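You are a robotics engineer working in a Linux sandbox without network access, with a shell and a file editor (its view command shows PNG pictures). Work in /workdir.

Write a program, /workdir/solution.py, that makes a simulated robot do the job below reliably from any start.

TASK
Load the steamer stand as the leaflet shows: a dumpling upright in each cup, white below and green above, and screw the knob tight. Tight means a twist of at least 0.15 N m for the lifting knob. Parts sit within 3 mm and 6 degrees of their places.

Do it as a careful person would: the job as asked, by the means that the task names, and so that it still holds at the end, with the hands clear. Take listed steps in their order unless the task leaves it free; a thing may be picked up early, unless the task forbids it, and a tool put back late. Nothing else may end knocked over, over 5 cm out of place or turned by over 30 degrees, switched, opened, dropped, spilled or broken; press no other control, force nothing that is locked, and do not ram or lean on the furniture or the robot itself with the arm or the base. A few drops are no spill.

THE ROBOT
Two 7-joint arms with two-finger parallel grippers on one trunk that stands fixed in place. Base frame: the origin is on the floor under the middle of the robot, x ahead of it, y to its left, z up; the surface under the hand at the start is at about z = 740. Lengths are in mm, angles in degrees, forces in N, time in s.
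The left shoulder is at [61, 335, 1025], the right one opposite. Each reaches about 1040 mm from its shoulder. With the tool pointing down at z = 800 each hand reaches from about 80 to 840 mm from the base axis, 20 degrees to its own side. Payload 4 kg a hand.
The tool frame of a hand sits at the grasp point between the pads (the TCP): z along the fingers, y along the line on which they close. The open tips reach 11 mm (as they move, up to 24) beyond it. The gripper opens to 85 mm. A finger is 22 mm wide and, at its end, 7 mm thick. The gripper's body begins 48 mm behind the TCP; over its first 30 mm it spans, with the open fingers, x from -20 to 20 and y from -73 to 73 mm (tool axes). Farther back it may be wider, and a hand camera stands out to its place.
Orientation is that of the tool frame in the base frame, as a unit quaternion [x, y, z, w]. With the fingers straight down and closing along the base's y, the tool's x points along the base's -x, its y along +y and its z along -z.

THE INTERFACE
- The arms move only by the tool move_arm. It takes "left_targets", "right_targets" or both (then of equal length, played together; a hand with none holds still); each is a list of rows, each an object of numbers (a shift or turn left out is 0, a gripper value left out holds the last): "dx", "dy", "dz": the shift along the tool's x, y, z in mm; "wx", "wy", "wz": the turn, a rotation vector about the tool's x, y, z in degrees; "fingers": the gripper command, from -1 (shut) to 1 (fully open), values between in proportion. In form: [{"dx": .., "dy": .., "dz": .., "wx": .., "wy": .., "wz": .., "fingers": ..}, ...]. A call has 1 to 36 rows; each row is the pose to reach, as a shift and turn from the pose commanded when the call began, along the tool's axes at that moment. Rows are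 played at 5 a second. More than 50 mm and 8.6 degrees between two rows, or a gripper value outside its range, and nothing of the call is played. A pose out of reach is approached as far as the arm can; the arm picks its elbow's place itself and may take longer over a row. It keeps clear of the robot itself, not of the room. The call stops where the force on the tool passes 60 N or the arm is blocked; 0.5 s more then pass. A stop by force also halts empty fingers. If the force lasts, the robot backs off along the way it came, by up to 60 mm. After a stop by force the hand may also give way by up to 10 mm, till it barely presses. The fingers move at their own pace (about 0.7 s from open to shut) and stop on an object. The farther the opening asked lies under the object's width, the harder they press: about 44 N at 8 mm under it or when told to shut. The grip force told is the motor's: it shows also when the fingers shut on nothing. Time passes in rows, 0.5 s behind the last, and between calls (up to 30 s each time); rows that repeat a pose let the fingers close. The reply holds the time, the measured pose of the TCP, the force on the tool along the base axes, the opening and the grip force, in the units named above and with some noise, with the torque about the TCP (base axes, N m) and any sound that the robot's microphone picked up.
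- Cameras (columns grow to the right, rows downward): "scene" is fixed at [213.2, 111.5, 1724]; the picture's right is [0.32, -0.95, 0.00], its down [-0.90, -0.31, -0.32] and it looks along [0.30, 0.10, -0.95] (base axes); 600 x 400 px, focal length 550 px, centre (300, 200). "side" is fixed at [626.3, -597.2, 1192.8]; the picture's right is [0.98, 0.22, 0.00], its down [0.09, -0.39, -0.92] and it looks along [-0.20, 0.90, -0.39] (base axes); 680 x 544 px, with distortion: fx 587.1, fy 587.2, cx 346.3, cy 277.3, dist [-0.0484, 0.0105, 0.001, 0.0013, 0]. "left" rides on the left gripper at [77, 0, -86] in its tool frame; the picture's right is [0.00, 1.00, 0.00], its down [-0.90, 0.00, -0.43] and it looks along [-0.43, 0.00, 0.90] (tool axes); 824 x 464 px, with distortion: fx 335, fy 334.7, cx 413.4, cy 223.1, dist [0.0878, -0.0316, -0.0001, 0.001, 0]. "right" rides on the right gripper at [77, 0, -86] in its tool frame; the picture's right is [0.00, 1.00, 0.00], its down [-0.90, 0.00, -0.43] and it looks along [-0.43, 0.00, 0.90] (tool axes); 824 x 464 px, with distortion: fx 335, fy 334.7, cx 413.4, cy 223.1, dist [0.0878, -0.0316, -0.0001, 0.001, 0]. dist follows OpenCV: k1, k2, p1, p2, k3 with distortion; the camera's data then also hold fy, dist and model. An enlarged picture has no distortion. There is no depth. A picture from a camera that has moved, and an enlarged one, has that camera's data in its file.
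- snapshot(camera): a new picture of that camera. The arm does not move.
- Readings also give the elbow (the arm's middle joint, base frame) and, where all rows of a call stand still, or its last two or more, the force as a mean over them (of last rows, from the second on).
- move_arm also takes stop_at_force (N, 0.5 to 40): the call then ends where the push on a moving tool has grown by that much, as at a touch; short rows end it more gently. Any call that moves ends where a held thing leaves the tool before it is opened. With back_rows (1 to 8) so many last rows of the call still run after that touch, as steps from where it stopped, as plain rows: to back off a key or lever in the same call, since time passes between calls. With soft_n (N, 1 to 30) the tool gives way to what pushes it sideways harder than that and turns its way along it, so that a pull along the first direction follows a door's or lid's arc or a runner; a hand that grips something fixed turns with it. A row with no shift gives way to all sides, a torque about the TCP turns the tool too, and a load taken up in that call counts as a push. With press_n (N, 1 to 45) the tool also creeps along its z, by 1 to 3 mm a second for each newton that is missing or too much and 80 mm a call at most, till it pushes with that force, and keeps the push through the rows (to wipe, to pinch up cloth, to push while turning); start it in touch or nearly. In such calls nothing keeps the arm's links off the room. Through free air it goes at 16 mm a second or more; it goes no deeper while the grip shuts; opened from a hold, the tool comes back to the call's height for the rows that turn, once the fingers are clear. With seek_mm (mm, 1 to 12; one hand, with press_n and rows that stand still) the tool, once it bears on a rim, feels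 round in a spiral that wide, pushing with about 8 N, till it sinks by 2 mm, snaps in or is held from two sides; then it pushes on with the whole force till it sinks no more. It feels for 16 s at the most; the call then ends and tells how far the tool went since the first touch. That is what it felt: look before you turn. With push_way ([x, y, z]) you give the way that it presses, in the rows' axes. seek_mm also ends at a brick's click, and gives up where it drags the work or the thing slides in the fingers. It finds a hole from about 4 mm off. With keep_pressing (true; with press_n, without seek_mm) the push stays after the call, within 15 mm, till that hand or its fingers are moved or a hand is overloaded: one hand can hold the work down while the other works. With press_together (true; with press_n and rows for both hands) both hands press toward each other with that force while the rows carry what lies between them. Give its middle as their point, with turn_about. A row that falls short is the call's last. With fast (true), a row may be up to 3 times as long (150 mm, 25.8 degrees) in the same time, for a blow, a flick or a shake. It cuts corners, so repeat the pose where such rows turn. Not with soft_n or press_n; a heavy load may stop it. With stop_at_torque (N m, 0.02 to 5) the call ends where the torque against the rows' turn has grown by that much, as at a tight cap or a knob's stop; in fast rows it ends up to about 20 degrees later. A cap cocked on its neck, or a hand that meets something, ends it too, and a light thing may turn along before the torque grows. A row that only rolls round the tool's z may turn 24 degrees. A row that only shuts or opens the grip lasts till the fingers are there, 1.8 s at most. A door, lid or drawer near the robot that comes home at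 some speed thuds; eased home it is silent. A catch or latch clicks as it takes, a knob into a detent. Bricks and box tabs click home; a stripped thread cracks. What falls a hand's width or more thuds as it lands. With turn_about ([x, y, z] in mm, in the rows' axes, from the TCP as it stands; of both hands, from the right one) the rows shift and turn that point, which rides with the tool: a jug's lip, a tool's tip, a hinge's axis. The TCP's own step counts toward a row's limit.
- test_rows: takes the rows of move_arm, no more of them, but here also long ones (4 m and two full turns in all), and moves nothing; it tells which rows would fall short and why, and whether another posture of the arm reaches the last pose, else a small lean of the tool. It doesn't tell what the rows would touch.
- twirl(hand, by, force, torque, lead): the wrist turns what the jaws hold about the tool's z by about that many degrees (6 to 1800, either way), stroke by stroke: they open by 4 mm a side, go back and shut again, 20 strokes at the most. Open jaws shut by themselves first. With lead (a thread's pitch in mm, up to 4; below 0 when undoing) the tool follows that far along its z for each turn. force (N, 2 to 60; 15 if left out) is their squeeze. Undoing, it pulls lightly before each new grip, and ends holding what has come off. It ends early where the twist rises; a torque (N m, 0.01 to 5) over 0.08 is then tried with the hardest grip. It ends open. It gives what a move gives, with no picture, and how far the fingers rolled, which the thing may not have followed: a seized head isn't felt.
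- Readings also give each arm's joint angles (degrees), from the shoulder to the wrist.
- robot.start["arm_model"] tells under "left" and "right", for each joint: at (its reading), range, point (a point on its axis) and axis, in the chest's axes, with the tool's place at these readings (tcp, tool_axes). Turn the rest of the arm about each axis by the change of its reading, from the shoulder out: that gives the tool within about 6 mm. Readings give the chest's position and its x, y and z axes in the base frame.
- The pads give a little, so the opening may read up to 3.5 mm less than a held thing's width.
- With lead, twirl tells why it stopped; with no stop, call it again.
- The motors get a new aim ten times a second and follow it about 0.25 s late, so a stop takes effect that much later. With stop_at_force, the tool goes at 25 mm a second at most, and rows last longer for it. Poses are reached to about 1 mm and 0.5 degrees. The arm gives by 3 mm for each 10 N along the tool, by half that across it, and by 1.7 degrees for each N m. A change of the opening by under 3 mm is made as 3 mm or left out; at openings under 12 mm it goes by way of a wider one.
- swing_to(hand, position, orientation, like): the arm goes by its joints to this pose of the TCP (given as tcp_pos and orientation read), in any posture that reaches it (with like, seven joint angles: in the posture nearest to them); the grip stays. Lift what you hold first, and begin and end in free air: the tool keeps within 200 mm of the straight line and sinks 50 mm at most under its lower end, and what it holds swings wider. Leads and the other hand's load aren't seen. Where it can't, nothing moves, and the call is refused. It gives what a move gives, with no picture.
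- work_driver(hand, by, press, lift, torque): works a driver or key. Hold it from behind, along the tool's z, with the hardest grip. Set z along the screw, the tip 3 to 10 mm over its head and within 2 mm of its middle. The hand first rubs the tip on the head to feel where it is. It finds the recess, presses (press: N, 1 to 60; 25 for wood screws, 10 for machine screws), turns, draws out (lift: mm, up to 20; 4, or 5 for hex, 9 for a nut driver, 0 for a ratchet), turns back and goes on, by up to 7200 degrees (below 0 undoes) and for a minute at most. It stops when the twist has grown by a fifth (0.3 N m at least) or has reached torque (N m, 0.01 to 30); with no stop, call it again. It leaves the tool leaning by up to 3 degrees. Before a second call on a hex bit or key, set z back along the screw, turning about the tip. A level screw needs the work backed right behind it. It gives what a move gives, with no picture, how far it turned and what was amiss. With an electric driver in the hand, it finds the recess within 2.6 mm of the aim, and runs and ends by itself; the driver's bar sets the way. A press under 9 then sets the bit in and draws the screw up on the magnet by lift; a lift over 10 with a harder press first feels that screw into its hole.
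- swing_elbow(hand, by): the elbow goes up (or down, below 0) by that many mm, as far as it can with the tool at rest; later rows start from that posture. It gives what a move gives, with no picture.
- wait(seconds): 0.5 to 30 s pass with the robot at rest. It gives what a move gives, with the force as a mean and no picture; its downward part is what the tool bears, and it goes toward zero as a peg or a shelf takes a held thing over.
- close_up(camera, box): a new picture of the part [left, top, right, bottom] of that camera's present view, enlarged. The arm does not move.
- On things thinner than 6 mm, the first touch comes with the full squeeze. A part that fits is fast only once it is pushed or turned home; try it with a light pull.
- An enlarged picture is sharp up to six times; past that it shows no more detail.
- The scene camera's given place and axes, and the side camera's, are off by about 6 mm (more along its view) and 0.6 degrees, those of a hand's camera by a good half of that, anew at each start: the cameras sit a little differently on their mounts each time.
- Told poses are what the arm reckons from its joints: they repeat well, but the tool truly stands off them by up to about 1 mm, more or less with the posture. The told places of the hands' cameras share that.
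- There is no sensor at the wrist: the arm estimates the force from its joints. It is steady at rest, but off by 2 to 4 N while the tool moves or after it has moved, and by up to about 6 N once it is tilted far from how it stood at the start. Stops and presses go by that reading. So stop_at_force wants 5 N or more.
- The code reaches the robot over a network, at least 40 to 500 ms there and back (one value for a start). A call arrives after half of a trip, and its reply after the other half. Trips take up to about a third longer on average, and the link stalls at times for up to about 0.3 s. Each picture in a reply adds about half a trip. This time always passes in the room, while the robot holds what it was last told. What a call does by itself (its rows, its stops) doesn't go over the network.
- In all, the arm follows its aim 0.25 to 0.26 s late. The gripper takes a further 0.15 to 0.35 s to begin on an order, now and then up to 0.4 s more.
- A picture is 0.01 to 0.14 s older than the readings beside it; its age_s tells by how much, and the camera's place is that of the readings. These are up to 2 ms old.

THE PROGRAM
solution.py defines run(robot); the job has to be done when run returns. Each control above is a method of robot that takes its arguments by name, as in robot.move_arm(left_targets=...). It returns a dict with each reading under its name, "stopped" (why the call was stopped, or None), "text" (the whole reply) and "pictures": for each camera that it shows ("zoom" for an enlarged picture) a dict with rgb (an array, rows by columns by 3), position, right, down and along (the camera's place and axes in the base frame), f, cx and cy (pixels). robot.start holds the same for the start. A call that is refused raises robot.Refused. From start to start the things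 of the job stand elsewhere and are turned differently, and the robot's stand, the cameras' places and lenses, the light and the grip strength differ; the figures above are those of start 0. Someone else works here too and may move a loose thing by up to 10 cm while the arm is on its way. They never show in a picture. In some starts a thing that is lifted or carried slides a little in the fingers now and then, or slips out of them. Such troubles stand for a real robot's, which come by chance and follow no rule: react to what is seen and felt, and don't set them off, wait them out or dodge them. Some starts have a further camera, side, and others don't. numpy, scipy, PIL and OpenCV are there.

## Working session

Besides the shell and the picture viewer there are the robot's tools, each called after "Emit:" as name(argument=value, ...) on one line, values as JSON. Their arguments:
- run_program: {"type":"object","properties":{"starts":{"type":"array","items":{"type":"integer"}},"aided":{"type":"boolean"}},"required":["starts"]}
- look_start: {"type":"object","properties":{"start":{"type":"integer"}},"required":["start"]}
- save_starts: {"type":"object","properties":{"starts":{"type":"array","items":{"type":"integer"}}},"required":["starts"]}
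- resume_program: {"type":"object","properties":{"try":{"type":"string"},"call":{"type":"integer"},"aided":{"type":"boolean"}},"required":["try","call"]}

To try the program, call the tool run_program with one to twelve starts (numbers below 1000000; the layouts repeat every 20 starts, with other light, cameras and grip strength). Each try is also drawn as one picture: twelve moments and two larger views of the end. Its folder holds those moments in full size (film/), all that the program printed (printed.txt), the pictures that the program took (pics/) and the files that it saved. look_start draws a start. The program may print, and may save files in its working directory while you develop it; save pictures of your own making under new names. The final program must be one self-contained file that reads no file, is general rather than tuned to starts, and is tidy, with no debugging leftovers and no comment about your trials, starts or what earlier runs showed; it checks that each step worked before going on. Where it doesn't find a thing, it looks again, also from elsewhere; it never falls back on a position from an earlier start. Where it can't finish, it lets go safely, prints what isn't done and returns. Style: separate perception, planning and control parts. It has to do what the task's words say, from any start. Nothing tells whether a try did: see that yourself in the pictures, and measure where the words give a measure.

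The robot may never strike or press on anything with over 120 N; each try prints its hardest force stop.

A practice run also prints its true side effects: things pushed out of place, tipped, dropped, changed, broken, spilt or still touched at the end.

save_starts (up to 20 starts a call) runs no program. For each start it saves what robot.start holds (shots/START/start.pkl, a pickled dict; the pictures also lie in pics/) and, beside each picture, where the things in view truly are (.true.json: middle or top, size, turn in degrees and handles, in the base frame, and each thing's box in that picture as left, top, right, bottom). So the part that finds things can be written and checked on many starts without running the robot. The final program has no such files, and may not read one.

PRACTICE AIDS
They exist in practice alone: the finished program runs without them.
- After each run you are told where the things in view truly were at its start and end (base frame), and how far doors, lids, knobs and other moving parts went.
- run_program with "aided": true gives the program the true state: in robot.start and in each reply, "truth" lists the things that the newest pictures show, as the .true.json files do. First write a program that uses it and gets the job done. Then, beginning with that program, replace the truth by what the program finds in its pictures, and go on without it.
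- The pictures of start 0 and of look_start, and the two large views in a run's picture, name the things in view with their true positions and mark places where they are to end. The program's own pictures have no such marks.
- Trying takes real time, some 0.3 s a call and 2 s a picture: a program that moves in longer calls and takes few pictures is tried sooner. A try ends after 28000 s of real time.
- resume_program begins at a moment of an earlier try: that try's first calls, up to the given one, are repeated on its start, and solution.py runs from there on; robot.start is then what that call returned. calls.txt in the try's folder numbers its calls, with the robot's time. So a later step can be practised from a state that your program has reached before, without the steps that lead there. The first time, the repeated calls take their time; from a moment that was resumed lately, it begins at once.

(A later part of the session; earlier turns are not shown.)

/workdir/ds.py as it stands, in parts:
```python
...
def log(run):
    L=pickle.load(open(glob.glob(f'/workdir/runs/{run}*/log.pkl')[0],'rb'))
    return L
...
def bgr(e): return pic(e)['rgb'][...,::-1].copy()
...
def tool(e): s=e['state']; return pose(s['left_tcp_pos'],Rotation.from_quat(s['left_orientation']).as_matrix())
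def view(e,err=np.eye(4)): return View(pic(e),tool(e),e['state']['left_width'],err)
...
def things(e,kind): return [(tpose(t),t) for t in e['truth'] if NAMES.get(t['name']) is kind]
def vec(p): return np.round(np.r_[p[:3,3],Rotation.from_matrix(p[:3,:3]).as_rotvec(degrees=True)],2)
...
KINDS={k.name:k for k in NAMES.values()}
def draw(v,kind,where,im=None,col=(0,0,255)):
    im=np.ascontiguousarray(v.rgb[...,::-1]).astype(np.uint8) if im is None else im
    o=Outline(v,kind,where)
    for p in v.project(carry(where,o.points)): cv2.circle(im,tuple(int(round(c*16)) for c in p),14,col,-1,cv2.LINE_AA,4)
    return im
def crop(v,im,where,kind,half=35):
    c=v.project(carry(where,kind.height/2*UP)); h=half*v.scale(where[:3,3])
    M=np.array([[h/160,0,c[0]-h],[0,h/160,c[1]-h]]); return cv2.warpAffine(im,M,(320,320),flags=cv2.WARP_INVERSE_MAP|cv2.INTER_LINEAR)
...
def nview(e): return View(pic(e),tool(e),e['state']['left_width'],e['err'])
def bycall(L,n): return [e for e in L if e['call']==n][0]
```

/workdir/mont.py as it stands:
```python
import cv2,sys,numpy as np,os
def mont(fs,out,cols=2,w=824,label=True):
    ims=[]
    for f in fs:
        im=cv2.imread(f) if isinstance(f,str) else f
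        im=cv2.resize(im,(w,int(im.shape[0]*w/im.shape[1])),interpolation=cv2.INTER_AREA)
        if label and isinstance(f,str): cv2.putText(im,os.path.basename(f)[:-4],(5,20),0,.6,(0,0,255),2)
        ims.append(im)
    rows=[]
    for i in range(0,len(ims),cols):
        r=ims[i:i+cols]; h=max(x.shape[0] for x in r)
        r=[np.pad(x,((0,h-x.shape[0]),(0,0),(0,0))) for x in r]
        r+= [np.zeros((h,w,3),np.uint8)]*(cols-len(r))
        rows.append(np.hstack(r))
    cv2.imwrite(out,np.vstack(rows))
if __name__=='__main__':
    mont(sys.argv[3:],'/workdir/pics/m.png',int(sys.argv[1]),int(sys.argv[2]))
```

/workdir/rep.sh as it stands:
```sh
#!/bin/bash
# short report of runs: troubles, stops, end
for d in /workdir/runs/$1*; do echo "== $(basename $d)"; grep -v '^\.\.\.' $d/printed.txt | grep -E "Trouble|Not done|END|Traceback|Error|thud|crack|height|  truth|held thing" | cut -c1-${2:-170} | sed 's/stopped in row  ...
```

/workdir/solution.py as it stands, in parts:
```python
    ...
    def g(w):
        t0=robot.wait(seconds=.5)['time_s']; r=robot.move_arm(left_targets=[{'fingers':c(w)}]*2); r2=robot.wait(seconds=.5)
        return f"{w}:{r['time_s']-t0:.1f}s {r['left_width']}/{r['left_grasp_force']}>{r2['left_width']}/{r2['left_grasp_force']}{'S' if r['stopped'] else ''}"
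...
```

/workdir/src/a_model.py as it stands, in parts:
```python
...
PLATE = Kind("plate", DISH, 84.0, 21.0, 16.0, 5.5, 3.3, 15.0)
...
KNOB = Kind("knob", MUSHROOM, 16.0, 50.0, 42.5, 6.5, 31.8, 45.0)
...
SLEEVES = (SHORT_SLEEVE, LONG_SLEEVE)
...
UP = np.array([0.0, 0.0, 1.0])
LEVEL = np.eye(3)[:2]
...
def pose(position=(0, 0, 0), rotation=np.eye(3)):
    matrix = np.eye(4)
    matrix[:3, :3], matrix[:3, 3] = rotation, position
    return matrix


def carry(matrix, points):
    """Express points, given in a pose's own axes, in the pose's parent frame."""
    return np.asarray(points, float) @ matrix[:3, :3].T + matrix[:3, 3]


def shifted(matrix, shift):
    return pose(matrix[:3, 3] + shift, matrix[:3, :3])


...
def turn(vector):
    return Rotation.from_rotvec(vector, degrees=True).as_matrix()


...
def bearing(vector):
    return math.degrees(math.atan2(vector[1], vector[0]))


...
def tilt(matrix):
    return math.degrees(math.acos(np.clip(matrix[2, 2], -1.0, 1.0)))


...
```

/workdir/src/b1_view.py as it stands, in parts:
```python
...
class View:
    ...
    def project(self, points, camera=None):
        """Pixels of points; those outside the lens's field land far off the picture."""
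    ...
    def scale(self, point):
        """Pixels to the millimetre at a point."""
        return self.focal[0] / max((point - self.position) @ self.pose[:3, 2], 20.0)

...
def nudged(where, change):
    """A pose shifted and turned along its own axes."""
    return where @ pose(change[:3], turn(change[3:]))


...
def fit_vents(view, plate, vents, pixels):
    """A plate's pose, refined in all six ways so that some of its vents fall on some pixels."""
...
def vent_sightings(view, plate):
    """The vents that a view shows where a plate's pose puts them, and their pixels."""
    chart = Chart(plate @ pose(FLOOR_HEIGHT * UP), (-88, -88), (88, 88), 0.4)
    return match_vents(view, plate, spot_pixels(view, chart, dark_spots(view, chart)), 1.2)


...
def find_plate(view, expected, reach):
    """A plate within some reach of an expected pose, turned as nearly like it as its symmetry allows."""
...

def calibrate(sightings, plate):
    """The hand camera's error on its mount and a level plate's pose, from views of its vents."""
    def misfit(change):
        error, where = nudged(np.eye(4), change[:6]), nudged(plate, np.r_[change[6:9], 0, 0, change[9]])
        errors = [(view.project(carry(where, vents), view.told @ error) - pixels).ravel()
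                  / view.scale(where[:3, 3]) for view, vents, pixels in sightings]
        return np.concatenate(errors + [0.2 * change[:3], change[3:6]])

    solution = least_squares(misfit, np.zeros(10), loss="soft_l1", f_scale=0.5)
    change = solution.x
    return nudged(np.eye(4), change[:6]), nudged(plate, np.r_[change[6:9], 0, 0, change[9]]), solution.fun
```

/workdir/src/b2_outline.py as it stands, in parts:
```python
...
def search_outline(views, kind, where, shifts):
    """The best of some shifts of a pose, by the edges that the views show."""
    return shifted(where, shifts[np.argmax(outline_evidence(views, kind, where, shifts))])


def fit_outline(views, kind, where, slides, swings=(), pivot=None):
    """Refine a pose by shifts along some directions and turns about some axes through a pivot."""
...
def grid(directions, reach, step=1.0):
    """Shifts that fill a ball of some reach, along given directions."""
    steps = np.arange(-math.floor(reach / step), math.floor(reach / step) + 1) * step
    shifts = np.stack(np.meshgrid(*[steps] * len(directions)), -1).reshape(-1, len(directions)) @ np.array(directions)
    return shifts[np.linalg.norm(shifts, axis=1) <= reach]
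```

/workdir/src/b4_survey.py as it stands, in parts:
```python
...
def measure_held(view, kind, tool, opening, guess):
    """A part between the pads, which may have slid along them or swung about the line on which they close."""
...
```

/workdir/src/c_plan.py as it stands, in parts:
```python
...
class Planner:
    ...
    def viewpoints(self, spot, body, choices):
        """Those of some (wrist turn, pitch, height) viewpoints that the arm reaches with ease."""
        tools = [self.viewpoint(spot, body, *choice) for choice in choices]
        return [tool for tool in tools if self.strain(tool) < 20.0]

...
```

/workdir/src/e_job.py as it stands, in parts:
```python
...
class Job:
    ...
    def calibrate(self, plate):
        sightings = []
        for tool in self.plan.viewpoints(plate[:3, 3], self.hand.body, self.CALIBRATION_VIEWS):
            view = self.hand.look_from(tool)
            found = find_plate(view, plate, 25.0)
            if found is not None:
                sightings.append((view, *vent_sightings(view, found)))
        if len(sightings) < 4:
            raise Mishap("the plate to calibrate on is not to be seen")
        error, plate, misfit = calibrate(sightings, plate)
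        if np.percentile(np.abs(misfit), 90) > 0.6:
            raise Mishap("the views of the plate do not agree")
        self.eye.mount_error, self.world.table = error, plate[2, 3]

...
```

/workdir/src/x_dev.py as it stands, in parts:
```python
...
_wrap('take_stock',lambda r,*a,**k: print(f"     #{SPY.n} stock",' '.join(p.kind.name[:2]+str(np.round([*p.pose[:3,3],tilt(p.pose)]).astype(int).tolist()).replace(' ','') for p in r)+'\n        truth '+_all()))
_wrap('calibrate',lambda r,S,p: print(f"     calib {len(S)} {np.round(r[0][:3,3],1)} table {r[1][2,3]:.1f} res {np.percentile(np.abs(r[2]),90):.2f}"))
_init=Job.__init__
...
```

```bash
cd /workdir && grep -n -B12 -A16 "askew" runs/023_start9/printed.txt | cut -c1-200; python - <<'E'
from ds import *
L=log('023_start9')
for n in (355,363,364,367,370,485,539):
    e=bycall(L,n)
    print(n,e['tag'])
    for t in e['truth']:
        if t['name'] in('steamer stand','lifting knob','steamer plate','long sleeve'): print('   ',t['name'],t['centre'],t['tilt'],t['yaw'],t.get('foot_top_z'))
print(vec(L[-1]['err']))
E
```

```text
69-     #193 plate sight<check_stand [1.6 0.3] err [-0.9  0.6  1. ] tilt 0.9/0
70-     #194 held long sleeve s=0.82 w=20.0 f=34.7 slid [-0.1 -0.2 -0.3] 0.1 err [-0.4  1.8  0.7] tilt 0.2/0
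71-   #196 t=374.2 move_arm stop: stopped in row 4 (left hand): the force on the tool changed by as much | None | tcp [533.6, 162.5, 888.2] w 20.0 f 34.8 F [0.5, 1.1, 3.9]
72-   #197 t=388.6 move_arm stop: stopped in row 3 (left hand): it sank and bears again, or is held from | None | tcp [532.7, 165.5, 827.1] w 20.0 f 34.5 F [0.1, 2.6, 1.6]
73-     #202 plate sight<check_stand [1.5 1.2] err [-1.   0.5  0.8] tilt 0.9/0
74-     #203 standing long sleeve sight<seated s=0.53 err [-1.2  0.4  0.7] tilt 1.3/0
75-The long sleeve is in place.
76-     #207 plate sight<locate [1.7 0.6] err [-1.8  1.7 -1.4] tilt 0.7/0
77-     #213 plate check_load<take [4.6 2.9] err [-0.5  3.1 -0.5] tilt 2.8/2
78-     #216 plate sight<check_stand [2.2 0.3] err [-0.4  0.2  1.6] tilt 0.8/0
79-     #218 plate check_load<bring_over [0.2 0.1] err [-0.7  2.8 -0.6] tilt 0.2/1
80-     #221 plate check_load<thread None None
81:Trouble: the plate sits askew in the fingers.
82-     #224 plate sight<check_stand [2.4 0.3] err [-0.5  0.1  1.9] tilt 0.8/0
83-     #226 plate check_load<bring_over [0.5 0.7] err [-1.5  2.4 -0.7] tilt 0.7/1
84-     #230 plate check_load<thread [1.6 0.9] err [-0.9  3.  -1.2] tilt 1.1/2
85-   #231 t=440.3 move_arm stop: stopped in row 4 (left hand): the force on the tool changed by as much | None | tcp [475.7, 104.6, 860.8] w 4.3 f 31.7 F [-1.5, 1.9, -0.2]
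86-     #236 plate sight<seated [1.3 1.7] err [-1.3  2.  -0.5] tilt 0.8/0
87-     #238 plate sight<seated [1.9 0.4] err [-0.5  0.3  1. ] tilt 1.1/0
88-The plate is in place.
89-     #242 standing green dumpling sight<locate s=0.85 err [-1.9  1.2  0.2] tilt 0.0/0
90-     #245 standing green dumpling sight<locate s=0.77 err [-0.   2.   0.2] tilt 0.0/0
91-   #251 t=472.1 move_arm stop: stopped in row 2 (left hand): the held thing left the tool; the comman | None | tcp [583.8, 60.7, 777.8] w 37.1 f 1.1 F [-0.2, 0.7, 1.1]
92-     #255 held green dumpling s=0.64 w=34.8 f=2.2 slid [-0.5 -0.   0. ] 0.0 err [-0.8  1.3  0.7] tilt 0.6/0
93-     #257 plate sight<check_stand [1.  0.3] err [-1.1  0.5  1. ] tilt 1.0/0
94-     #258 held green dumpling s=0.57 w=34.8 f=1.6 slid [0. 0. 0.] 0.0 err [-1.   0.6  2. ] tilt 0.2/0
95-     #263 plate sight<check_stand [0.8 0.4] err [-1.1  0.8  1. ] tilt 0.9/0
96-     #263 cup seated<inspect s=0.70 off [0. 1.] err [-0.5  1.5 -0.7] tilt 0.0/0
97-The green dumpling is in place.
355 check_load<bring_over<thread<fit_next
    steamer stand [535.0, 165.0, 793.0] 0 -89.0 [740.0, 846.0]
    steamer plate [534.0, 165.0, 783.0] 0 -89.0 [773.0, 794.0]
    long sleeve [535.0, 165.0, 802.0] 0 -87.0 [785.0, 820.0]
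    steamer plate [535.0, 165.0, 830.0] 0 -88.0 [820.0, 841.0]
    lifting knob [535.0, 161.0, 895.0] 1 -87.0 [870.0, 920.0]
363 look_from<inspect<fit_next<insist
    steamer stand [535.0, 165.0, 793.0] 0 -89.0 [740.0, 846.0]
    steamer plate [534.0, 165.0, 783.0] 0 -89.0 [773.0, 794.0]
    long sleeve [535.0, 165.0, 802.0] 0 -87.0 [785.0, 820.0]
    steamer plate [535.0, 164.0, 830.0] 0 -88.0 [820.0, 841.0]
    lifting knob [535.0, 165.0, 864.0] 0 -87.0 [839.0, 889.0]
364 sight<seated<inspect<fit_next
    steamer stand [535.0, 165.0, 793.0] 0 -89.0 [740.0, 846.0]
    steamer plate [534.0, 165.0, 783.0] 0 -89.0 [773.0, 794.0]
    long sleeve [535.0, 165.0, 802.0] 0 -87.0 [785.0, 820.0]
    steamer plate [535.0, 164.0, 830.0] 0 -88.0 [820.0, 841.0]
    lifting knob [535.0, 165.0, 864.0] 0 -87.0 [839.0, 889.0]
367 sight<seated<inspect<fit_next
    steamer stand [535.0, 165.0, 793.0] 0 -89.0 [740.0, 846.0]
    steamer plate [534.0, 165.0, 783.0] 0 -89.0 [773.0, 794.0]
    long sleeve [535.0, 165.0, 802.0] 0 -87.0 [785.0, 820.0]
    steamer plate [535.0, 164.0, 830.0] 0 -88.0 [820.0, 841.0]
    lifting knob [535.0, 165.0, 864.0] 0 -87.0 [839.0, 889.0]
370 sight<seated<inspect<fit_next
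    steamer stand [535.0, 165.0, 793.0] 0 -89.0 [740.0, 846.0]
    steamer plate [534.0, 165.0, 783.0] 0 -89.0 [773.0, 794.0]
    long sleeve [535.0, 165.0, 802.0] 0 -87.0 [785.0, 820.0]
    steamer plate [535.0, 164.0, 830.0] 0 -88.0 [820.0, 841.0]
    lifting knob [535.0, 165.0, 864.0] 0 -87.0 [839.0, 889.0]
485 sight<seated<inspect<fit_next
    steamer stand [528.0, 177.0, 793.0] 0 -87.0 [740.0, 846.0]
    steamer plate [527.0, 177.0, 783.0] 0 -88.0 [773.0, 794.0]
    long sleeve [528.0, 177.0, 802.0] 0 -85.0 [785.0, 820.0]
    steamer plate [528.0, 177.0, 830.0] 0 -85.0 [820.0, 841.0]
    lifting knob [528.0, 177.0, 864.0] 0 -87.0 [839.0, 889.0]
539 look_from<tighten<insist<run
    steamer stand [529.0, 177.0, 793.0] 0 -90.0 [740.0, 846.0]
    steamer plate [528.0, 177.0, 783.0] 0 -91.0 [773.0, 794.0]
    long sleeve [529.0, 177.0, 802.0] 0 -88.0 [785.0, 820.0]
    steamer plate [529.0, 177.0, 830.0] 0 -88.0 [820.0, 841.0]
    lifting knob [529.0, 177.0, 857.0] 0 -110.0 [832.0, 882.0]
[-3.76  2.04  7.49 -0.21  1.16 -0.29]
```

```bash
cd /workdir && cat > t25.py <<'E'
from ds import *
import sys
for r in ['023_start%d'%s for s in (1,2,3,5,6,7,9,10)]:
    L=log(r); E=[e for e in L if 'calibrate' in e['tag']]
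    tp=min(things(E[0],PLATE),key=lambda p:p[0][1,3])[0]
    S=[(v,*vent_sightings(v,find_plate(v,tp,25))) for v in map(view,E)]
    err,pl,res=calibrate(S,tp)
    print(r,'err',vec(err),'plate',vec(pl)-vec(tp),'res',np.round(np.percentile(np.abs(res),90),2), 'f',S[0][0].focal,S[0][0].distortion[:2])
    for (v,vents,px),e in zip(S,E):
        v.mount_error=err
        f=fit_vents(v,pl,vents,px)
        rr=(v.project(carry(f,vents))-px)/v.scale(f[:3,3])
        r2=(v.project(carry(pl,vents))-px)/v.scale(f[:3,3])
        if r.endswith(('9','10','1')): print('    ',len(vents),np.round(f[:3,3]-pl[:3,3],2),np.round(Rotation.from_matrix(f[:3,:3]@pl[:3,:3].T).as_rotvec(degrees=True),2),'rms own',np.round(rr.std(),3),'mean joint',np.round(r2.mean(0),2),'age',e['pic'].get('age_s'),np.round(e['state']['left_joint angles']))
E
python t25.py
```

```text
023_start1 err [ 0.19  0.05  5.31  0.11 -0.04 -0.08] plate [-0.22  0.31  0.34  0.    0.    0.25] res 0.13 f [335.  334.7] [ 0.0878 -0.0316]
     24 [ 0.03  0.06 -0.17] [0.13 0.02 0.01] rms own 0.031 mean joint [ 0.04 -0.02] age 0.042 [ 36.  28.   0. 100.  -0.  52.  48.]
     24 [-0.02  0.07 -0.05] [ 0.02  0.14 -0.01] rms own 0.031 mean joint [-0.01 -0.09] age 0.024 [ 12.  22.   0. 122. -43.  36. 106.]
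     24 [ 0.06 -0.12  0.  ] [-0.02  0.06 -0.01] rms own 0.041 mean joint [-0.14  0.05] age 0.022 [ 33.  34.   2.  88.  -8.  65. -35.]
     24 [ 0.   -0.02  0.14] [-0.14  0.09 -0.  ] rms own 0.031 mean joint [-0.01  0.03] age 0.023 [ 68.  15.   4. 119.  34.  43. -95.]
     24 [-0.11  0.06  0.03] [-0.12 -0.08 -0.02] rms own 0.035 mean joint [0.11 0.08] age 0.032 [  54.   50.    4.   64.   12.   86. -146.]
     24 [-0.01 -0.04  0.09] [-0.16 -0.01  0.01] rms own 0.038 mean joint [ 0.01 -0.05] age 0.029 [  40.   30.    2.   96.   -1.   54. -130.]
023_start2 err [-0.89  2.55 -2.84 -0.34  0.14 -0.09] plate [-0.26 -0.31  0.13  0.    0.    0.46] res 0.24 f [335.  334.7] [ 0.0878 -0.0316]
023_start3 err [-2.29 -3.91  0.46 -0.15  0.45 -0.05] plate [-0.02  0.18 -0.26  0.    0.   -0.11] res 0.2 f [335.  334.7] [ 0.0878 -0.0316]
023_start5 err [-2.61 -3.67 -2.72 -0.05  0.06  0.31] plate [-0.25  0.67  0.06  0.    0.   -0.21] res 0.3 f [335.  334.7] [ 0.0878 -0.0316]
023_start6 err [-1.86  0.83 -4.84 -0.4  -0.34  0.12] plate [ 0.05  0.17  0.57  0.    0.   -0.26] res 0.21 f [335.  334.7] [ 0.0878 -0.0316]
023_start7 err [-3.74  1.37  4.49 -0.15  0.08 -0.08] plate [-0.37  0.86  0.32  0.    0.   -0.49] res 0.23 f [335.  334.7] [ 0.0878 -0.0316]
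023_start9 err [-3.72  2.04  7.48 -0.21  1.17 -0.38] plate [-0.87  1.03  0.24  0.    0.    0.83] res 0.53 f [335.  334.7] [ 0.0878 -0.0316]
     24 [-0.04  0.09 -0.05] [0.05 0.9  0.15] rms own 0.035 mean joint [-0.04 -0.08] age 0.046 [47. 37. -2. 82.  1. 60. 46.]
     24 [ 0.09 -0.09  0.21] [-0.05  1.2  -0.21] rms own 0.04 mean joint [0.08 0.13] age 0.051 [ 27.  29.  -2. 108. -36.  38.  94.]
     24 [-0.05 -0.38  0.15] [-0.42  0.16  0.21] rms own 0.034 mean joint [-0.4  -0.08] age 0.052 [ 46.  45.   2.  68.  -8.  75. -37.]
     24 [ 0.13  0.38 -0.45] [-0.74  0.21 -0.14] rms own 0.034 mean joint [0.42 0.01] age 0.046 [ 73.  23.   3. 105.  31.  46. -87.]
     24 [ 0.28 -0.27  0.18] [ 0.05 -0.65 -0.23] rms own 0.031 mean joint [-0.35 -0.19] age 0.042 [  64.   64.    5.   34.   12.  101. -141.]
     24 [-0.2   0.21 -0.17] [ 0.13 -0.36  0.13] rms own 0.038 mean joint [0.25 0.22] age 0.033 [  52.   40.    2.   78.   -2.   63. -130.]
023_start10 err [ 2.74 -2.05 -1.6   0.06 -0.26  0.19] plate [ 0.48 -0.3   0.07  0.    0.    0.02] res 0.19 f [335.  334.7] [ 0.0878 -0.0316]
     24 [ 0.17  0.06 -0.24] [ 0.09 -0.3  -0.05] rms own 0.035 mean joint [ 0.16 -0.04] age 0.028 [53. 30. -0. 96.  0. 53. 47.]
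     24 [-0.08  0.04  0.06] [-0.07 -0.33  0.05] rms own 0.052 mean joint [-0.09 -0.01] age 0.015 [ 30.  24.  -1. 118. -41.  36. 103.]
     24 [-0.13  0.03 -0.22] [ 0.11  0.11 -0.09] rms own 0.059 mean joint [-0.   -0.03] age 0.016 [ 50.  37.   1.  84.  -8.  66. -35.]
     24 [-0.06 -0.11  0.35] [0.09 0.13 0.08] rms own 0.05 mean joint [-0.13  0.04] age 0.023 [ 83.  17.   3. 116.  34.  43. -94.]
     24 [-0.01 -0.05  0.05] [-0.19  0.28  0.06] rms own 0.038 mean joint [ 0.   -0.04] age 0.027 [  71.   53.    4.   58.   12.   89. -145.]
     24 [-0.04  0.09 -0.01] [-0.13  0.24 -0.06] rms own 0.037 mean joint [0.07 0.09] age 0.035 [  57.   33.    1.   92.   -0.   55. -130.]
```

```bash
cd /workdir && cat > t26.py <<'E'
from ds import *
import sys
def calib2(sightings, wt=2.5):
    def misfit(change):
        error, plate = nudged(np.eye(4), change[:6]), pose(change[6:9], turn(change[9]*UP))
        gaps=[np.linalg.inv(plate) @ told @ error @ np.linalg.inv(told) @ found for told, found in sightings]
        return np.concatenate([np.r_[g[:3,3], wt*Rotation.from_matrix(g[:3,:3]).as_rotvec(degrees=True)] for g in gaps]+[0.08*change[:3],change[3:6]])
    f=sightings[0][1]
    s=least_squares(misfit,np.r_[np.zeros(6),f[:3,3],bearing(f[:3,0])])
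    return nudged(np.eye(4),s.x[:6]),pose(s.x[6:9],turn(s.x[9]*UP)),s.fun
def evaluate(L,err):
    out=[]; tl=[]; held=[]
    for e in L:
        if e['tag'].startswith('look_from<inspect') or e['tag'].startswith('look_from<bring'):
            P=[p for p in things(e,PLATE) if p[0][2,3]>760 and p[1]['tilt']==0 and abs(p[0][2,3]-773)<2 or abs(p[0][2,3]-820)<2]
            if not P: continue
            tp=max(P,key=lambda p:p[0][2,3])[0]; f=find_plate(view(e,err),tp,10)
            if f is not None: out.append(f[:3,3]-tp[:3,3]); tl.append(tilt(f))
    for e in L:
        if e['tag'].startswith('check_load') and KINDS[e['kind']] in (KNOB,*SLEEVES):
            k=KINDS[e['kind']]; T=tool(e); tp=things(e,k)
            if tp and tp[0][1]['tilt']<3:
                r=measure_held(view(e,err),k,T,e['state']['left_width'],tp[0][0])
                held.append(carry(np.linalg.inv(T)@r.pose,k.pinch_height*UP)[1])
    out=np.array(out)
    return f"plate mean {np.round(out.mean(0),1)} sd {np.round(out.std(0),2)} tilt {np.mean(tl):.2f} held y {np.mean(held):.2f}"
def one(r):
    L=log(r); E=[e for e in L if 'calibrate' in e['tag']]
    tp=min(things(E[0],PLATE),key=lambda p:p[0][1,3])[0]
    V=list(map(view,E)); F=[find_plate(v,tp,25) for v in V]
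    S=[(v,*vent_sightings(v,f)) for v,f in zip(V,F)]
    err,pl,res=calibrate(S,tp)
    s=f"{r} old {vec(err)} z {pl[2,3]:.1f} {evaluate(L[::2],err)}"
    for wt in (2.5,6):
        err,pl,res=calib2([(v.told,f) for v,f in zip(V,F)],wt)
        s+=f"\n      new{wt} {vec(err)} z {pl[2,3]:.1f} {evaluate(L[::2],err)} max {np.abs(res[:-6]).max():.2f}"
    return s
from multiprocessing import Pool
with Pool(8) as p:
    for s in p.imap(one,['023_start%d'%s for s in (1,2,3,5,6,7,9,10)]): print(s)
E
nproc; time python t26.py
```

```text
2
023_start1 old [ 0.19  0.05  5.31  0.11 -0.04 -0.08] z 740.3 plate mean [-0.2 -0.   0.3] sd [0.15 0.14 0.13] tilt 0.08 held y 0.21
      new2.5 [ 0.48  0.48  5.23  0.2  -0.13  0.06] z 740.5 plate mean [-0.2 -0.   0.4] sd [0.17 0.11 0.09] tilt 0.06 held y 0.24 max 0.17
      new6 [ 0.51  0.51  5.23  0.21 -0.14  0.1 ] z 740.5 plate mean [-0.2 -0.   0.4] sd [0.18 0.11 0.09] tilt 0.06 held y 0.22 max 0.38
023_start2 old [-0.89  2.55 -2.84 -0.34  0.14 -0.09] z 740.1 plate mean [-0.1 -0.1  0.1] sd [0.15 0.37 0.21] tilt 0.22 held y 0.09
      new2.5 [ 0.13  2.36 -2.75 -0.37 -0.11  0.02] z 740.0 plate mean [-0.1 -0.2  0. ] sd [0.11 0.36 0.15] tilt 0.07 held y 0.49 max 0.30
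      new6 [ 0.17  2.33 -2.75 -0.38 -0.12  0.04] z 740.0 plate mean [-0.1 -0.2 -0. ] sd [0.12 0.36 0.15] tilt 0.07 held y 0.49 max 0.80
023_start3 old [-2.29 -3.91  0.46 -0.15  0.45 -0.05] z 739.7 plate mean [ 0.2  0.3 -0.3] sd [0.22 0.18 0.18] tilt 0.13 held y -0.20
      new2.5 [-1.73 -3.41  0.41 -0.04  0.29  0.16] z 739.9 plate mean [ 0.2  0.2 -0.2] sd [0.15 0.11 0.18] tilt 0.11 held y -0.11 max 0.24
      new6 [-1.74 -3.42  0.41 -0.04  0.28  0.2 ] z 739.9 plate mean [ 0.2  0.2 -0.2] sd [0.14 0.11 0.18] tilt 0.11 held y -0.14 max 0.57
023_start5 old [-2.61 -3.67 -2.72 -0.05  0.06  0.31] z 740.1 plate mean nan sd nan tilt nan held y nan
      new2.5 [-2.19 -2.86 -2.75  0.12  0.    0.08] z 740.2 plate mean nan sd nan tilt nan held y nan max 0.38
      new6 [-2.18 -2.84 -2.75  0.12 -0.01  0.1 ] z 740.2 plate mean nan sd nan tilt nan held y nan max 0.78
023_start6 old [-1.86  0.83 -4.84 -0.4  -0.34  0.12] z 740.6 plate mean [ 0.3 -0.2  0.6] sd [0.11 0.1  0.15] tilt 0.11 held y 0.38
      new2.5 [-2.12  0.94 -4.76 -0.37 -0.3   0.23] z 740.5 plate mean [ 0.3 -0.1  0.5] sd [0.14 0.12 0.16] tilt 0.05 held y 0.17 max 0.28
      new6 [-2.09  0.9  -4.76 -0.38 -0.33  0.32] z 740.5 plate mean [ 0.4 -0.1  0.5] sd [0.18 0.17 0.17] tilt 0.04 held y 0.11 max 0.61
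023_start7 old [-3.74  1.37  4.49 -0.15  0.08 -0.08] z 740.3 plate mean [-0.2  0.9  0.4] sd [0.15 0.19 0.27] tilt 0.30 held y -0.61
      new2.5 [-2.87  1.71  4.42 -0.08 -0.11 -0.1 ] z 740.4 plate mean [-0.4  0.7  0.5] sd [0.16 0.16 0.21] tilt 0.17 held y -0.16 max 0.32
      new6 [-2.84  1.71  4.42 -0.08 -0.12 -0.12] z 740.4 plate mean [-0.4  0.7  0.5] sd [0.15 0.16 0.21] tilt 0.17 held y -0.13 max 0.75
023_start9 old [-3.72  2.04  7.48 -0.21  1.17 -0.38] z 740.2 plate mean [-1.4  0.8  0.2] sd [0.53 0.47 0.33] tilt 0.75 held y -1.33
      new2.5 [-0.47  1.85  7.36 -0.25  0.32  0.04] z 740.3 plate mean [-1.4  0.5  0.3] sd [0.17 0.34 0.24] tilt 0.26 held y -0.12 max 0.97
      new6 [-0.4   1.83  7.36 -0.26  0.31  0.04] z 740.3 plate mean [-1.4  0.4  0.3] sd [0.17 0.34 0.24] tilt 0.26 held y -0.10 max 2.10
023_start10 old [ 2.74 -2.05 -1.6   0.06 -0.26  0.19] z 740.1 plate mean [ 0.6 -0.8 -0.1] sd [0.17 0.15 0.11] tilt 0.23 held y 0.58
      new2.5 [ 1.79 -1.43 -1.65  0.19 -0.03  0.12] z 740.2 plate mean [ 0.5 -0.5  0.1] sd [0.17 0.14 0.09] tilt 0.08 held y 0.19 max 0.39
      new6 [ 1.78 -1.4  -1.65  0.2  -0.03  0.15] z 740.2 plate mean [ 0.5 -0.5  0.1] sd [0.18 0.16 0.09] tilt 0.08 held y 0.15 max 0.94/workdir/t26.py:26: RuntimeWarning: Mean of empty slice.
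  return f"plate mean {np.round(out.mean(0),1)} sd {np.round(out.std(0),2)} tilt {np.mean(tl):.2f} held y {np.mean(held):.2f}"
numpy/_core/_methods.py:144: RuntimeWarning: invalid value encountered in scalar divide
  ret = ret.dtype.type(ret / rcount)
numpy/_core/_methods.py:222: RuntimeWarning: Degrees of freedom <= 0 for slice
  ret = _var(a, axis=axis, dtype=dtype, out=out, ddof=ddof,
numpy/_core/_methods.py:180: RuntimeWarning: invalid value encountered in divide
  arrmean = um.true_divide(arrmean, div, out=arrmean,
numpy/_core/_methods.py:214: RuntimeWarning: invalid value encountered in scalar divide
  ret = ret.dtype.type(ret / rcount)
numpy/_core/fromnumeric.py:3860: RuntimeWarning: Mean of empty slice.
  return _methods._mean(a, axis=axis, dtype=dtype,

real	0m23.689s
user	0m37.207s
sys	0m4.158s
```

```bash
cd /workdir && cat > t27.py <<'E'
from ds import *
from mont import mont
L=log('023_start9'); ims=[]
for n in (84,93,96,146,173,336):
    e=bycall(L,n); v=nview(e); k=KINDS[e['kind']]
    T=tool(e); tp=min(things(e,k),key=lambda p:np.linalg.norm(p[0][:3,3]-T[:3,3]))[0]
    im=bgr(e); im[v.free<.5]=(im[v.free<.5]*0.6+np.array([60,0,0])).astype(np.uint8)
    ims.append(im)
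mont(ims,'pics/m.png',3,500)
E
python t27.py
```

```text
(no output)
```

View /workdir/pics/m.png

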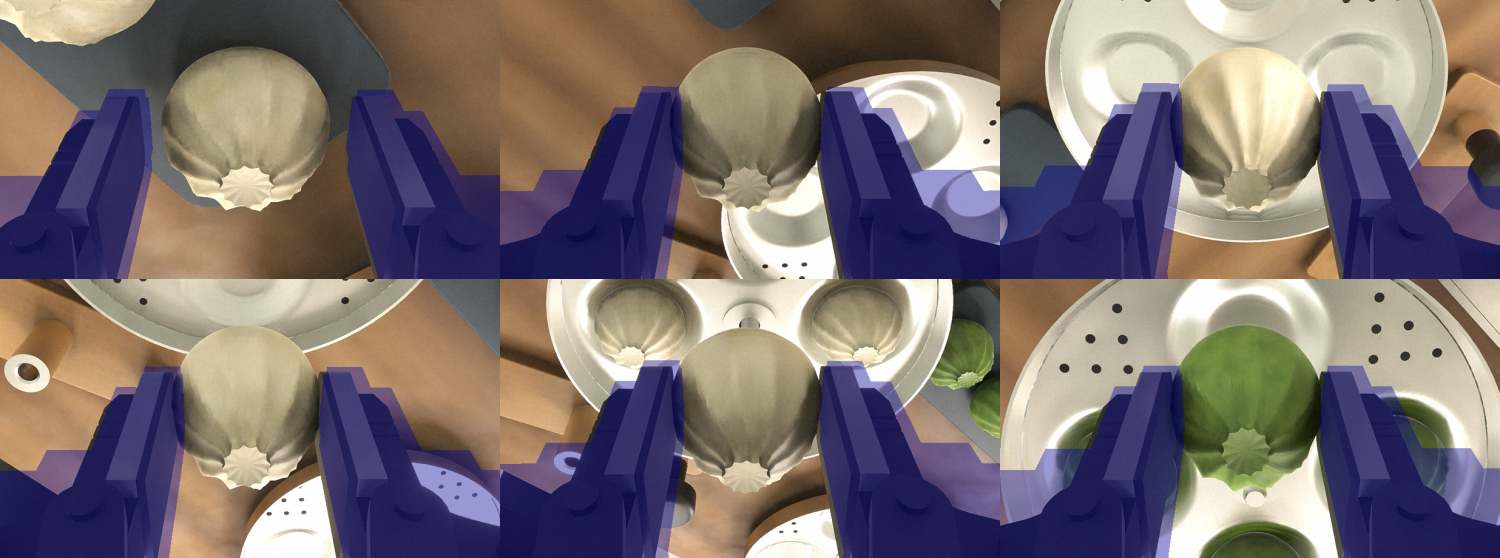

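```bash
cd /workdir && python - <<'E'
import re
p='src/b1_view.py'; s=open(p).read()
a=s.index('def calibrate(sightings, plate):')
s=s[:a]+'''def calibrate(sightings):
    """The hand camera's error on its mount and a level plate's pose, from (camera, plate) poses as told and seen."""
    def models(values):
        return nudged(np.eye(4), values[:6]), pose(values[6:9], turn(values[9] * UP))

    def misfit(values):
        error, plate = models(values)
        gaps = [np.linalg.inv(plate) @ camera @ error @ np.linalg.inv(camera) @ seen for camera, seen in sightings]
        twists = Rotation.from_matrix([gap[:3, :3] for gap in gaps]).as_rotvec(degrees=True)
        return np.r_[np.ravel([gap[:3, 3] for gap in gaps]), 2.5 * twists.ravel(), 0.08 * values[:3], values[3:6]]

    first = sightings[0][1]
    solution = least_squares(misfit, np.r_[np.zeros(6), first[:3, 3], bearing(first[:3, 0])])
    return *models(solution.x), float(np.abs(solution.fun).max())
'''
open(p,'w').write(s)
p='src/e_job.py'; s=open(p).read()
s=s.replace('''                sightings.append((view, *vent_sightings(view, found)))''','''                sightings.append((view.told, found))''')
s=s.replace('''        error, plate, misfit = calibrate(sightings, plate)
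        if np.percentile(np.abs(misfit), 90) > 0.6:''','''        error, plate, misfit = calibrate(sightings)
        if misfit > 2.5:''')
s=s.replace('''        sightings = []
        for tool in self.plan.viewpoints(plate[:3, 3], self.hand.body, self.CALIBRATION_VIEWS):''','''        sightings, self.eye.mount_error = [], np.eye(4)
        for tool in self.plan.viewpoints(plate[:3, 3], self.hand.body, self.CALIBRATION_VIEWS):''')
open(p,'w').write(s)
p='src/x_dev.py'; s=open(p).read()
s=s.replace("""lambda r,S,p: print(f"     calib {len(S)} {np.round(r[0][:3,3],1)} table {r[1][2,3]:.1f} res {np.percentile(np.abs(r[2]),90):.2f}"))""","""lambda r,S: print(f"     calib {len(S)} {np.round(r[0][:3,3],1)} table {r[1][2,3]:.1f} res {r[2]:.2f}"))""")
open(p,'w').write(s)
E
for r in 017_start0 023_start5 023_start10 016_start0 014_start0; do echo == $r; grep -n -B3 -E "slipped|thud" runs/$r/printed.txt | grep -E "LEFT|left the tool|slipped|thud" | sed 's/stopped in row/row/; s/(left hand): the held thing left the tool[^|]*/LEFT /' | cut -c1-190; done; ./rep.sh 023_start10 220
```

```text
== 017_start0
19-   #57 t=128.9 move_arm stop: row 9 LEFT | None | tcp [392.4, 302.2, 852.3] w 0.0 f 35.3 F [-0.6, -0.4, 0.4]
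20:Trouble: the plate slipped out of the fingers.
71-   #209 t=413.7 move_arm stop: row 6 LEFT | None | tcp [364.2, -107.8, 834.2] w 0.0 f 35.5 F [0.0, -0.5, -0.8]
72:Trouble: the plate slipped out of the fingers.
76-   #230 t=456.2 move_arm stop: row 5 LEFT | None | tcp [360.5, -109.2, 819.2] w 0.0 f 33.5 F [-0.9, 0.0, 0.3]
77:Trouble: the plate slipped out of the fingers.
105:   #325 t=628.4 swing_to stop: stopped LEFT | thud | tcp [579.4, 64.1, 900.4] w 33.7 f 0.0 F [3.4, 1.8, 0.3]
107:Trouble: the green dumpling slipped out of the fingers.
128-   #392 t=740.5 move_arm stop: row 7 LEFT | None | tcp [385.4, 101.8, 863.1] w 0.0 f 35.1 F [0.8, 0.7, -0.4]
129:Trouble: the knob slipped out of the fingers.
== 023_start5
64:   #175 t=391.6 move_arm stop: row 14 LEFT | thud | tcp [250.3, 177.6, 912.8] w 0.0 f 32.6 F [0.9, 0.4, 0.4]
65:Trouble: the long sleeve slipped out of the fingers.
== 023_start10
== 016_start0
== 014_start0
== 023_start10
        truth sh[297,269,758,0]
        truth sh[297,269,758,0]
   #84 t=179.0 move_arm stop: LEFT | None | tcp [485.3, 270.9, 777.3] w 35.4 f 0.4 F [0.5, 0.6, 0.7]
Trouble: the fingers missed the white dumpling.
        truth wh[484,439,763,0] wh[484,383,763,0] wh[484,327,763,0] wh[485,271,763,0]
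Trouble: the fingers missed the white dumpling.
        truth wh[486,435,763,0] wh[489,379,763,0] wh[492,323,763,0] wh[486,273,763,0]
   #214 t=421.2 move_arm stop: LEFT | None | tcp [486.4, 434.3, 776.6] w 34.3 f 0.6 F [-0.4, -0.2, 0.2]
   #303 t=567.0 move_arm stop: LEFT | None | tcp [483.9, 3.4, 776.9] w 34.7 f 1.1 F [0.8, 0.3, 1.2]
Trouble: the fingers missed the green dumpling.
        truth gr[469,131,837,0] gr[402,200,837,0] gr[485,-53,763,0] gr[484,-109,763,0]
   #356 t=647.7 move_arm stop: LEFT | None | tcp [481.7, -49.7, 771.4] w 32.6 f 1.8 F [1.5, -0.3, 1.1]
Trouble: the green dumpling sits off its place.
   #413 t=738.6 move_arm stop: LEFT | None | tcp [483.0, -108.5, 778.2] w 34.3 f 0.0 F [-0.6, 1.0, 0.8]
Trouble: the fingers missed the green dumpling.
        truth gr[469,132,837,0] gr[402,200,837,0] gr[401,132,837,0] gr[482,-108,763,0]
     #529 height knob 2 [434.8 164.9 829.8] err [-0.1 -0.2 -2.2] tilt 0.2/0
END 529 1130.2 tight True rolled 2170.0 elbow 400.9 326.0 wall 513.0 cpu 63
```

```bash
cd /workdir && grep -m1 -o "the held thing left.*" runs/023_start10/calls.txt; grep -m2 -h "held thing" -r runs/016_start0/printed.txt runs/014_start0/printed.txt | cut -c1-300; cat > t28.py <<'E'
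from ds import *
def along_ray(view, where, kind, floor):
    middle = carry(where, kind.height / 2 * UP); ray = middle - view.position
    return shifted(where, ray * (floor - where[2, 3]) / ray[2])
def newerr(L):
    E=[e for e in L if 'calibrate' in e['tag']]
    tp=min(things(E[0],PLATE),key=lambda p:p[0][1,3])[0]
    V=list(map(view,E)); return calibrate([(v.told,find_plate(v,tp,25)) for v in V])
def one(r):
    L=log(r); err,pl,_=newerr(L); out=[]; table=pl[2,3]
    for e in L:
        if e['tag'].startswith('sight<locate') and e['kind']!='plate':
            k=KINDS[e['kind']]; T=tool(e); v=view(e,err)
            tp=min(things(e,k),key=lambda p:np.linalg.norm(p[0][:2,3]-T[:2,3]))[0]
            if abs(tp[2,3]-748)>2: continue
            s=[]
            for floor in (table+8,table,table+16):
                g=along_ray(v,tp,k,floor)
                s.append(fit_outline([v],k,search_outline([v],k,g,grid(LEVEL,8.)),LEVEL).support)
            out.append((k.name[:2],T[2,3]>840,s[0],s[0]-s[1],s[0]-s[2]))
    return out
if __name__=='__main__':
    from multiprocessing import Pool
    with Pool(2) as p: O=sum(p.map(one,['023_start%d'%s for s in (1,2,3,5,6,7,9,10)]),[])
    for k in('sh','lo','kn','wh','gr'):
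        for far in(True,False):
            a=np.array([o[2:] for o in O if o[0]==k and o[1]==far]); print(k,'far' if far else 'near',len(a),'min',a.min(0).round(2),'med',np.median(a,0).round(2))
E
time python t28.py
```

```text
sh far 8 min [0.62 0.16 0.11] med [0.7  0.18 0.16]
sh near 8 min [0.79 0.32 0.35] med [0.82 0.37 0.37]
lo far 8 min [0.63 0.2  0.14] med [0.71 0.23 0.2 ]
lo near 8 min [0.75 0.33 0.32] med [0.8  0.38 0.36]
kn far 7 min [0.75 0.2  0.3 ] med [0.83 0.22 0.34]
kn near 7 min [0.56 0.12 0.19] med [0.84 0.35 0.44]
wh far 36 min [ 0.62 -0.08  0.06] med [0.87 0.31 0.37]
wh near 34 min [ 0.61 -0.06  0.08] med [0.76 0.19 0.3 ]
gr far 31 min [ 0.53 -0.12 -0.01] med [0.83 0.28 0.35]
gr near 30 min [ 0.53 -0.11  0.03] med [0.75 0.21 0.29]
real	0m23.712s
user	0m39.082s
sys	0m2.855s
```

```bash
cd /workdir && cat > t29.py <<'E'
from t28 import *
from mont import mont
ims=[]
for r in ['023_start%d'%s for s in (1,2,3,5,6,7,9,10)]:
    L=log(r); err,pl,_=newerr(L); table=pl[2,3]
    for e in L:
        if e['tag'].startswith('sight<locate') and 'dump' in e['kind']:
            k=KINDS[e['kind']]; T=tool(e); v=view(e,err)
            tp=min(things(e,k),key=lambda p:np.linalg.norm(p[0][:2,3]-T[:2,3]))[0]
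            s=[]
            for floor in (table+8,table):
                g=along_ray(v,tp,k,floor)
                s.append(fit_outline([v],k,search_outline([v],k,g,grid(LEVEL,8.)),LEVEL))
            if s[0].support-s[1].support<0.1:
                print(r,e['call'],T[2,3],round(s[0].support,2),round(s[1].support,2)); ims.append(crop(v,draw(v,k,s[0].pose),tp,k))
mont(ims[:12],'pics/m.png',6,240)
E
time python t29.py
```

```text
023_start3 148 776.7 0.72 0.63
023_start10 105 891.3 0.62 0.7
023_start10 107 890.3 0.62 0.7
023_start10 110 769.6 0.61 0.67
023_start10 136 890.9 0.62 0.7
023_start10 138 891.0 0.62 0.69
023_start10 141 769.1 0.61 0.67
023_start10 346 890.7 0.57 0.68
023_start10 348 890.8 0.57 0.69
023_start10 350 769.5 0.54 0.65
023_start10 376 890.2 0.4 0.3
023_start10 378 890.5 0.35 0.33
023_start10 381 851.1 0.36 0.34
023_start10 434 890.3 0.53 0.52
023_start10 437 777.2 0.53 0.56
real	0m25.847s
user	0m23.966s
sys	0m0.967s
```

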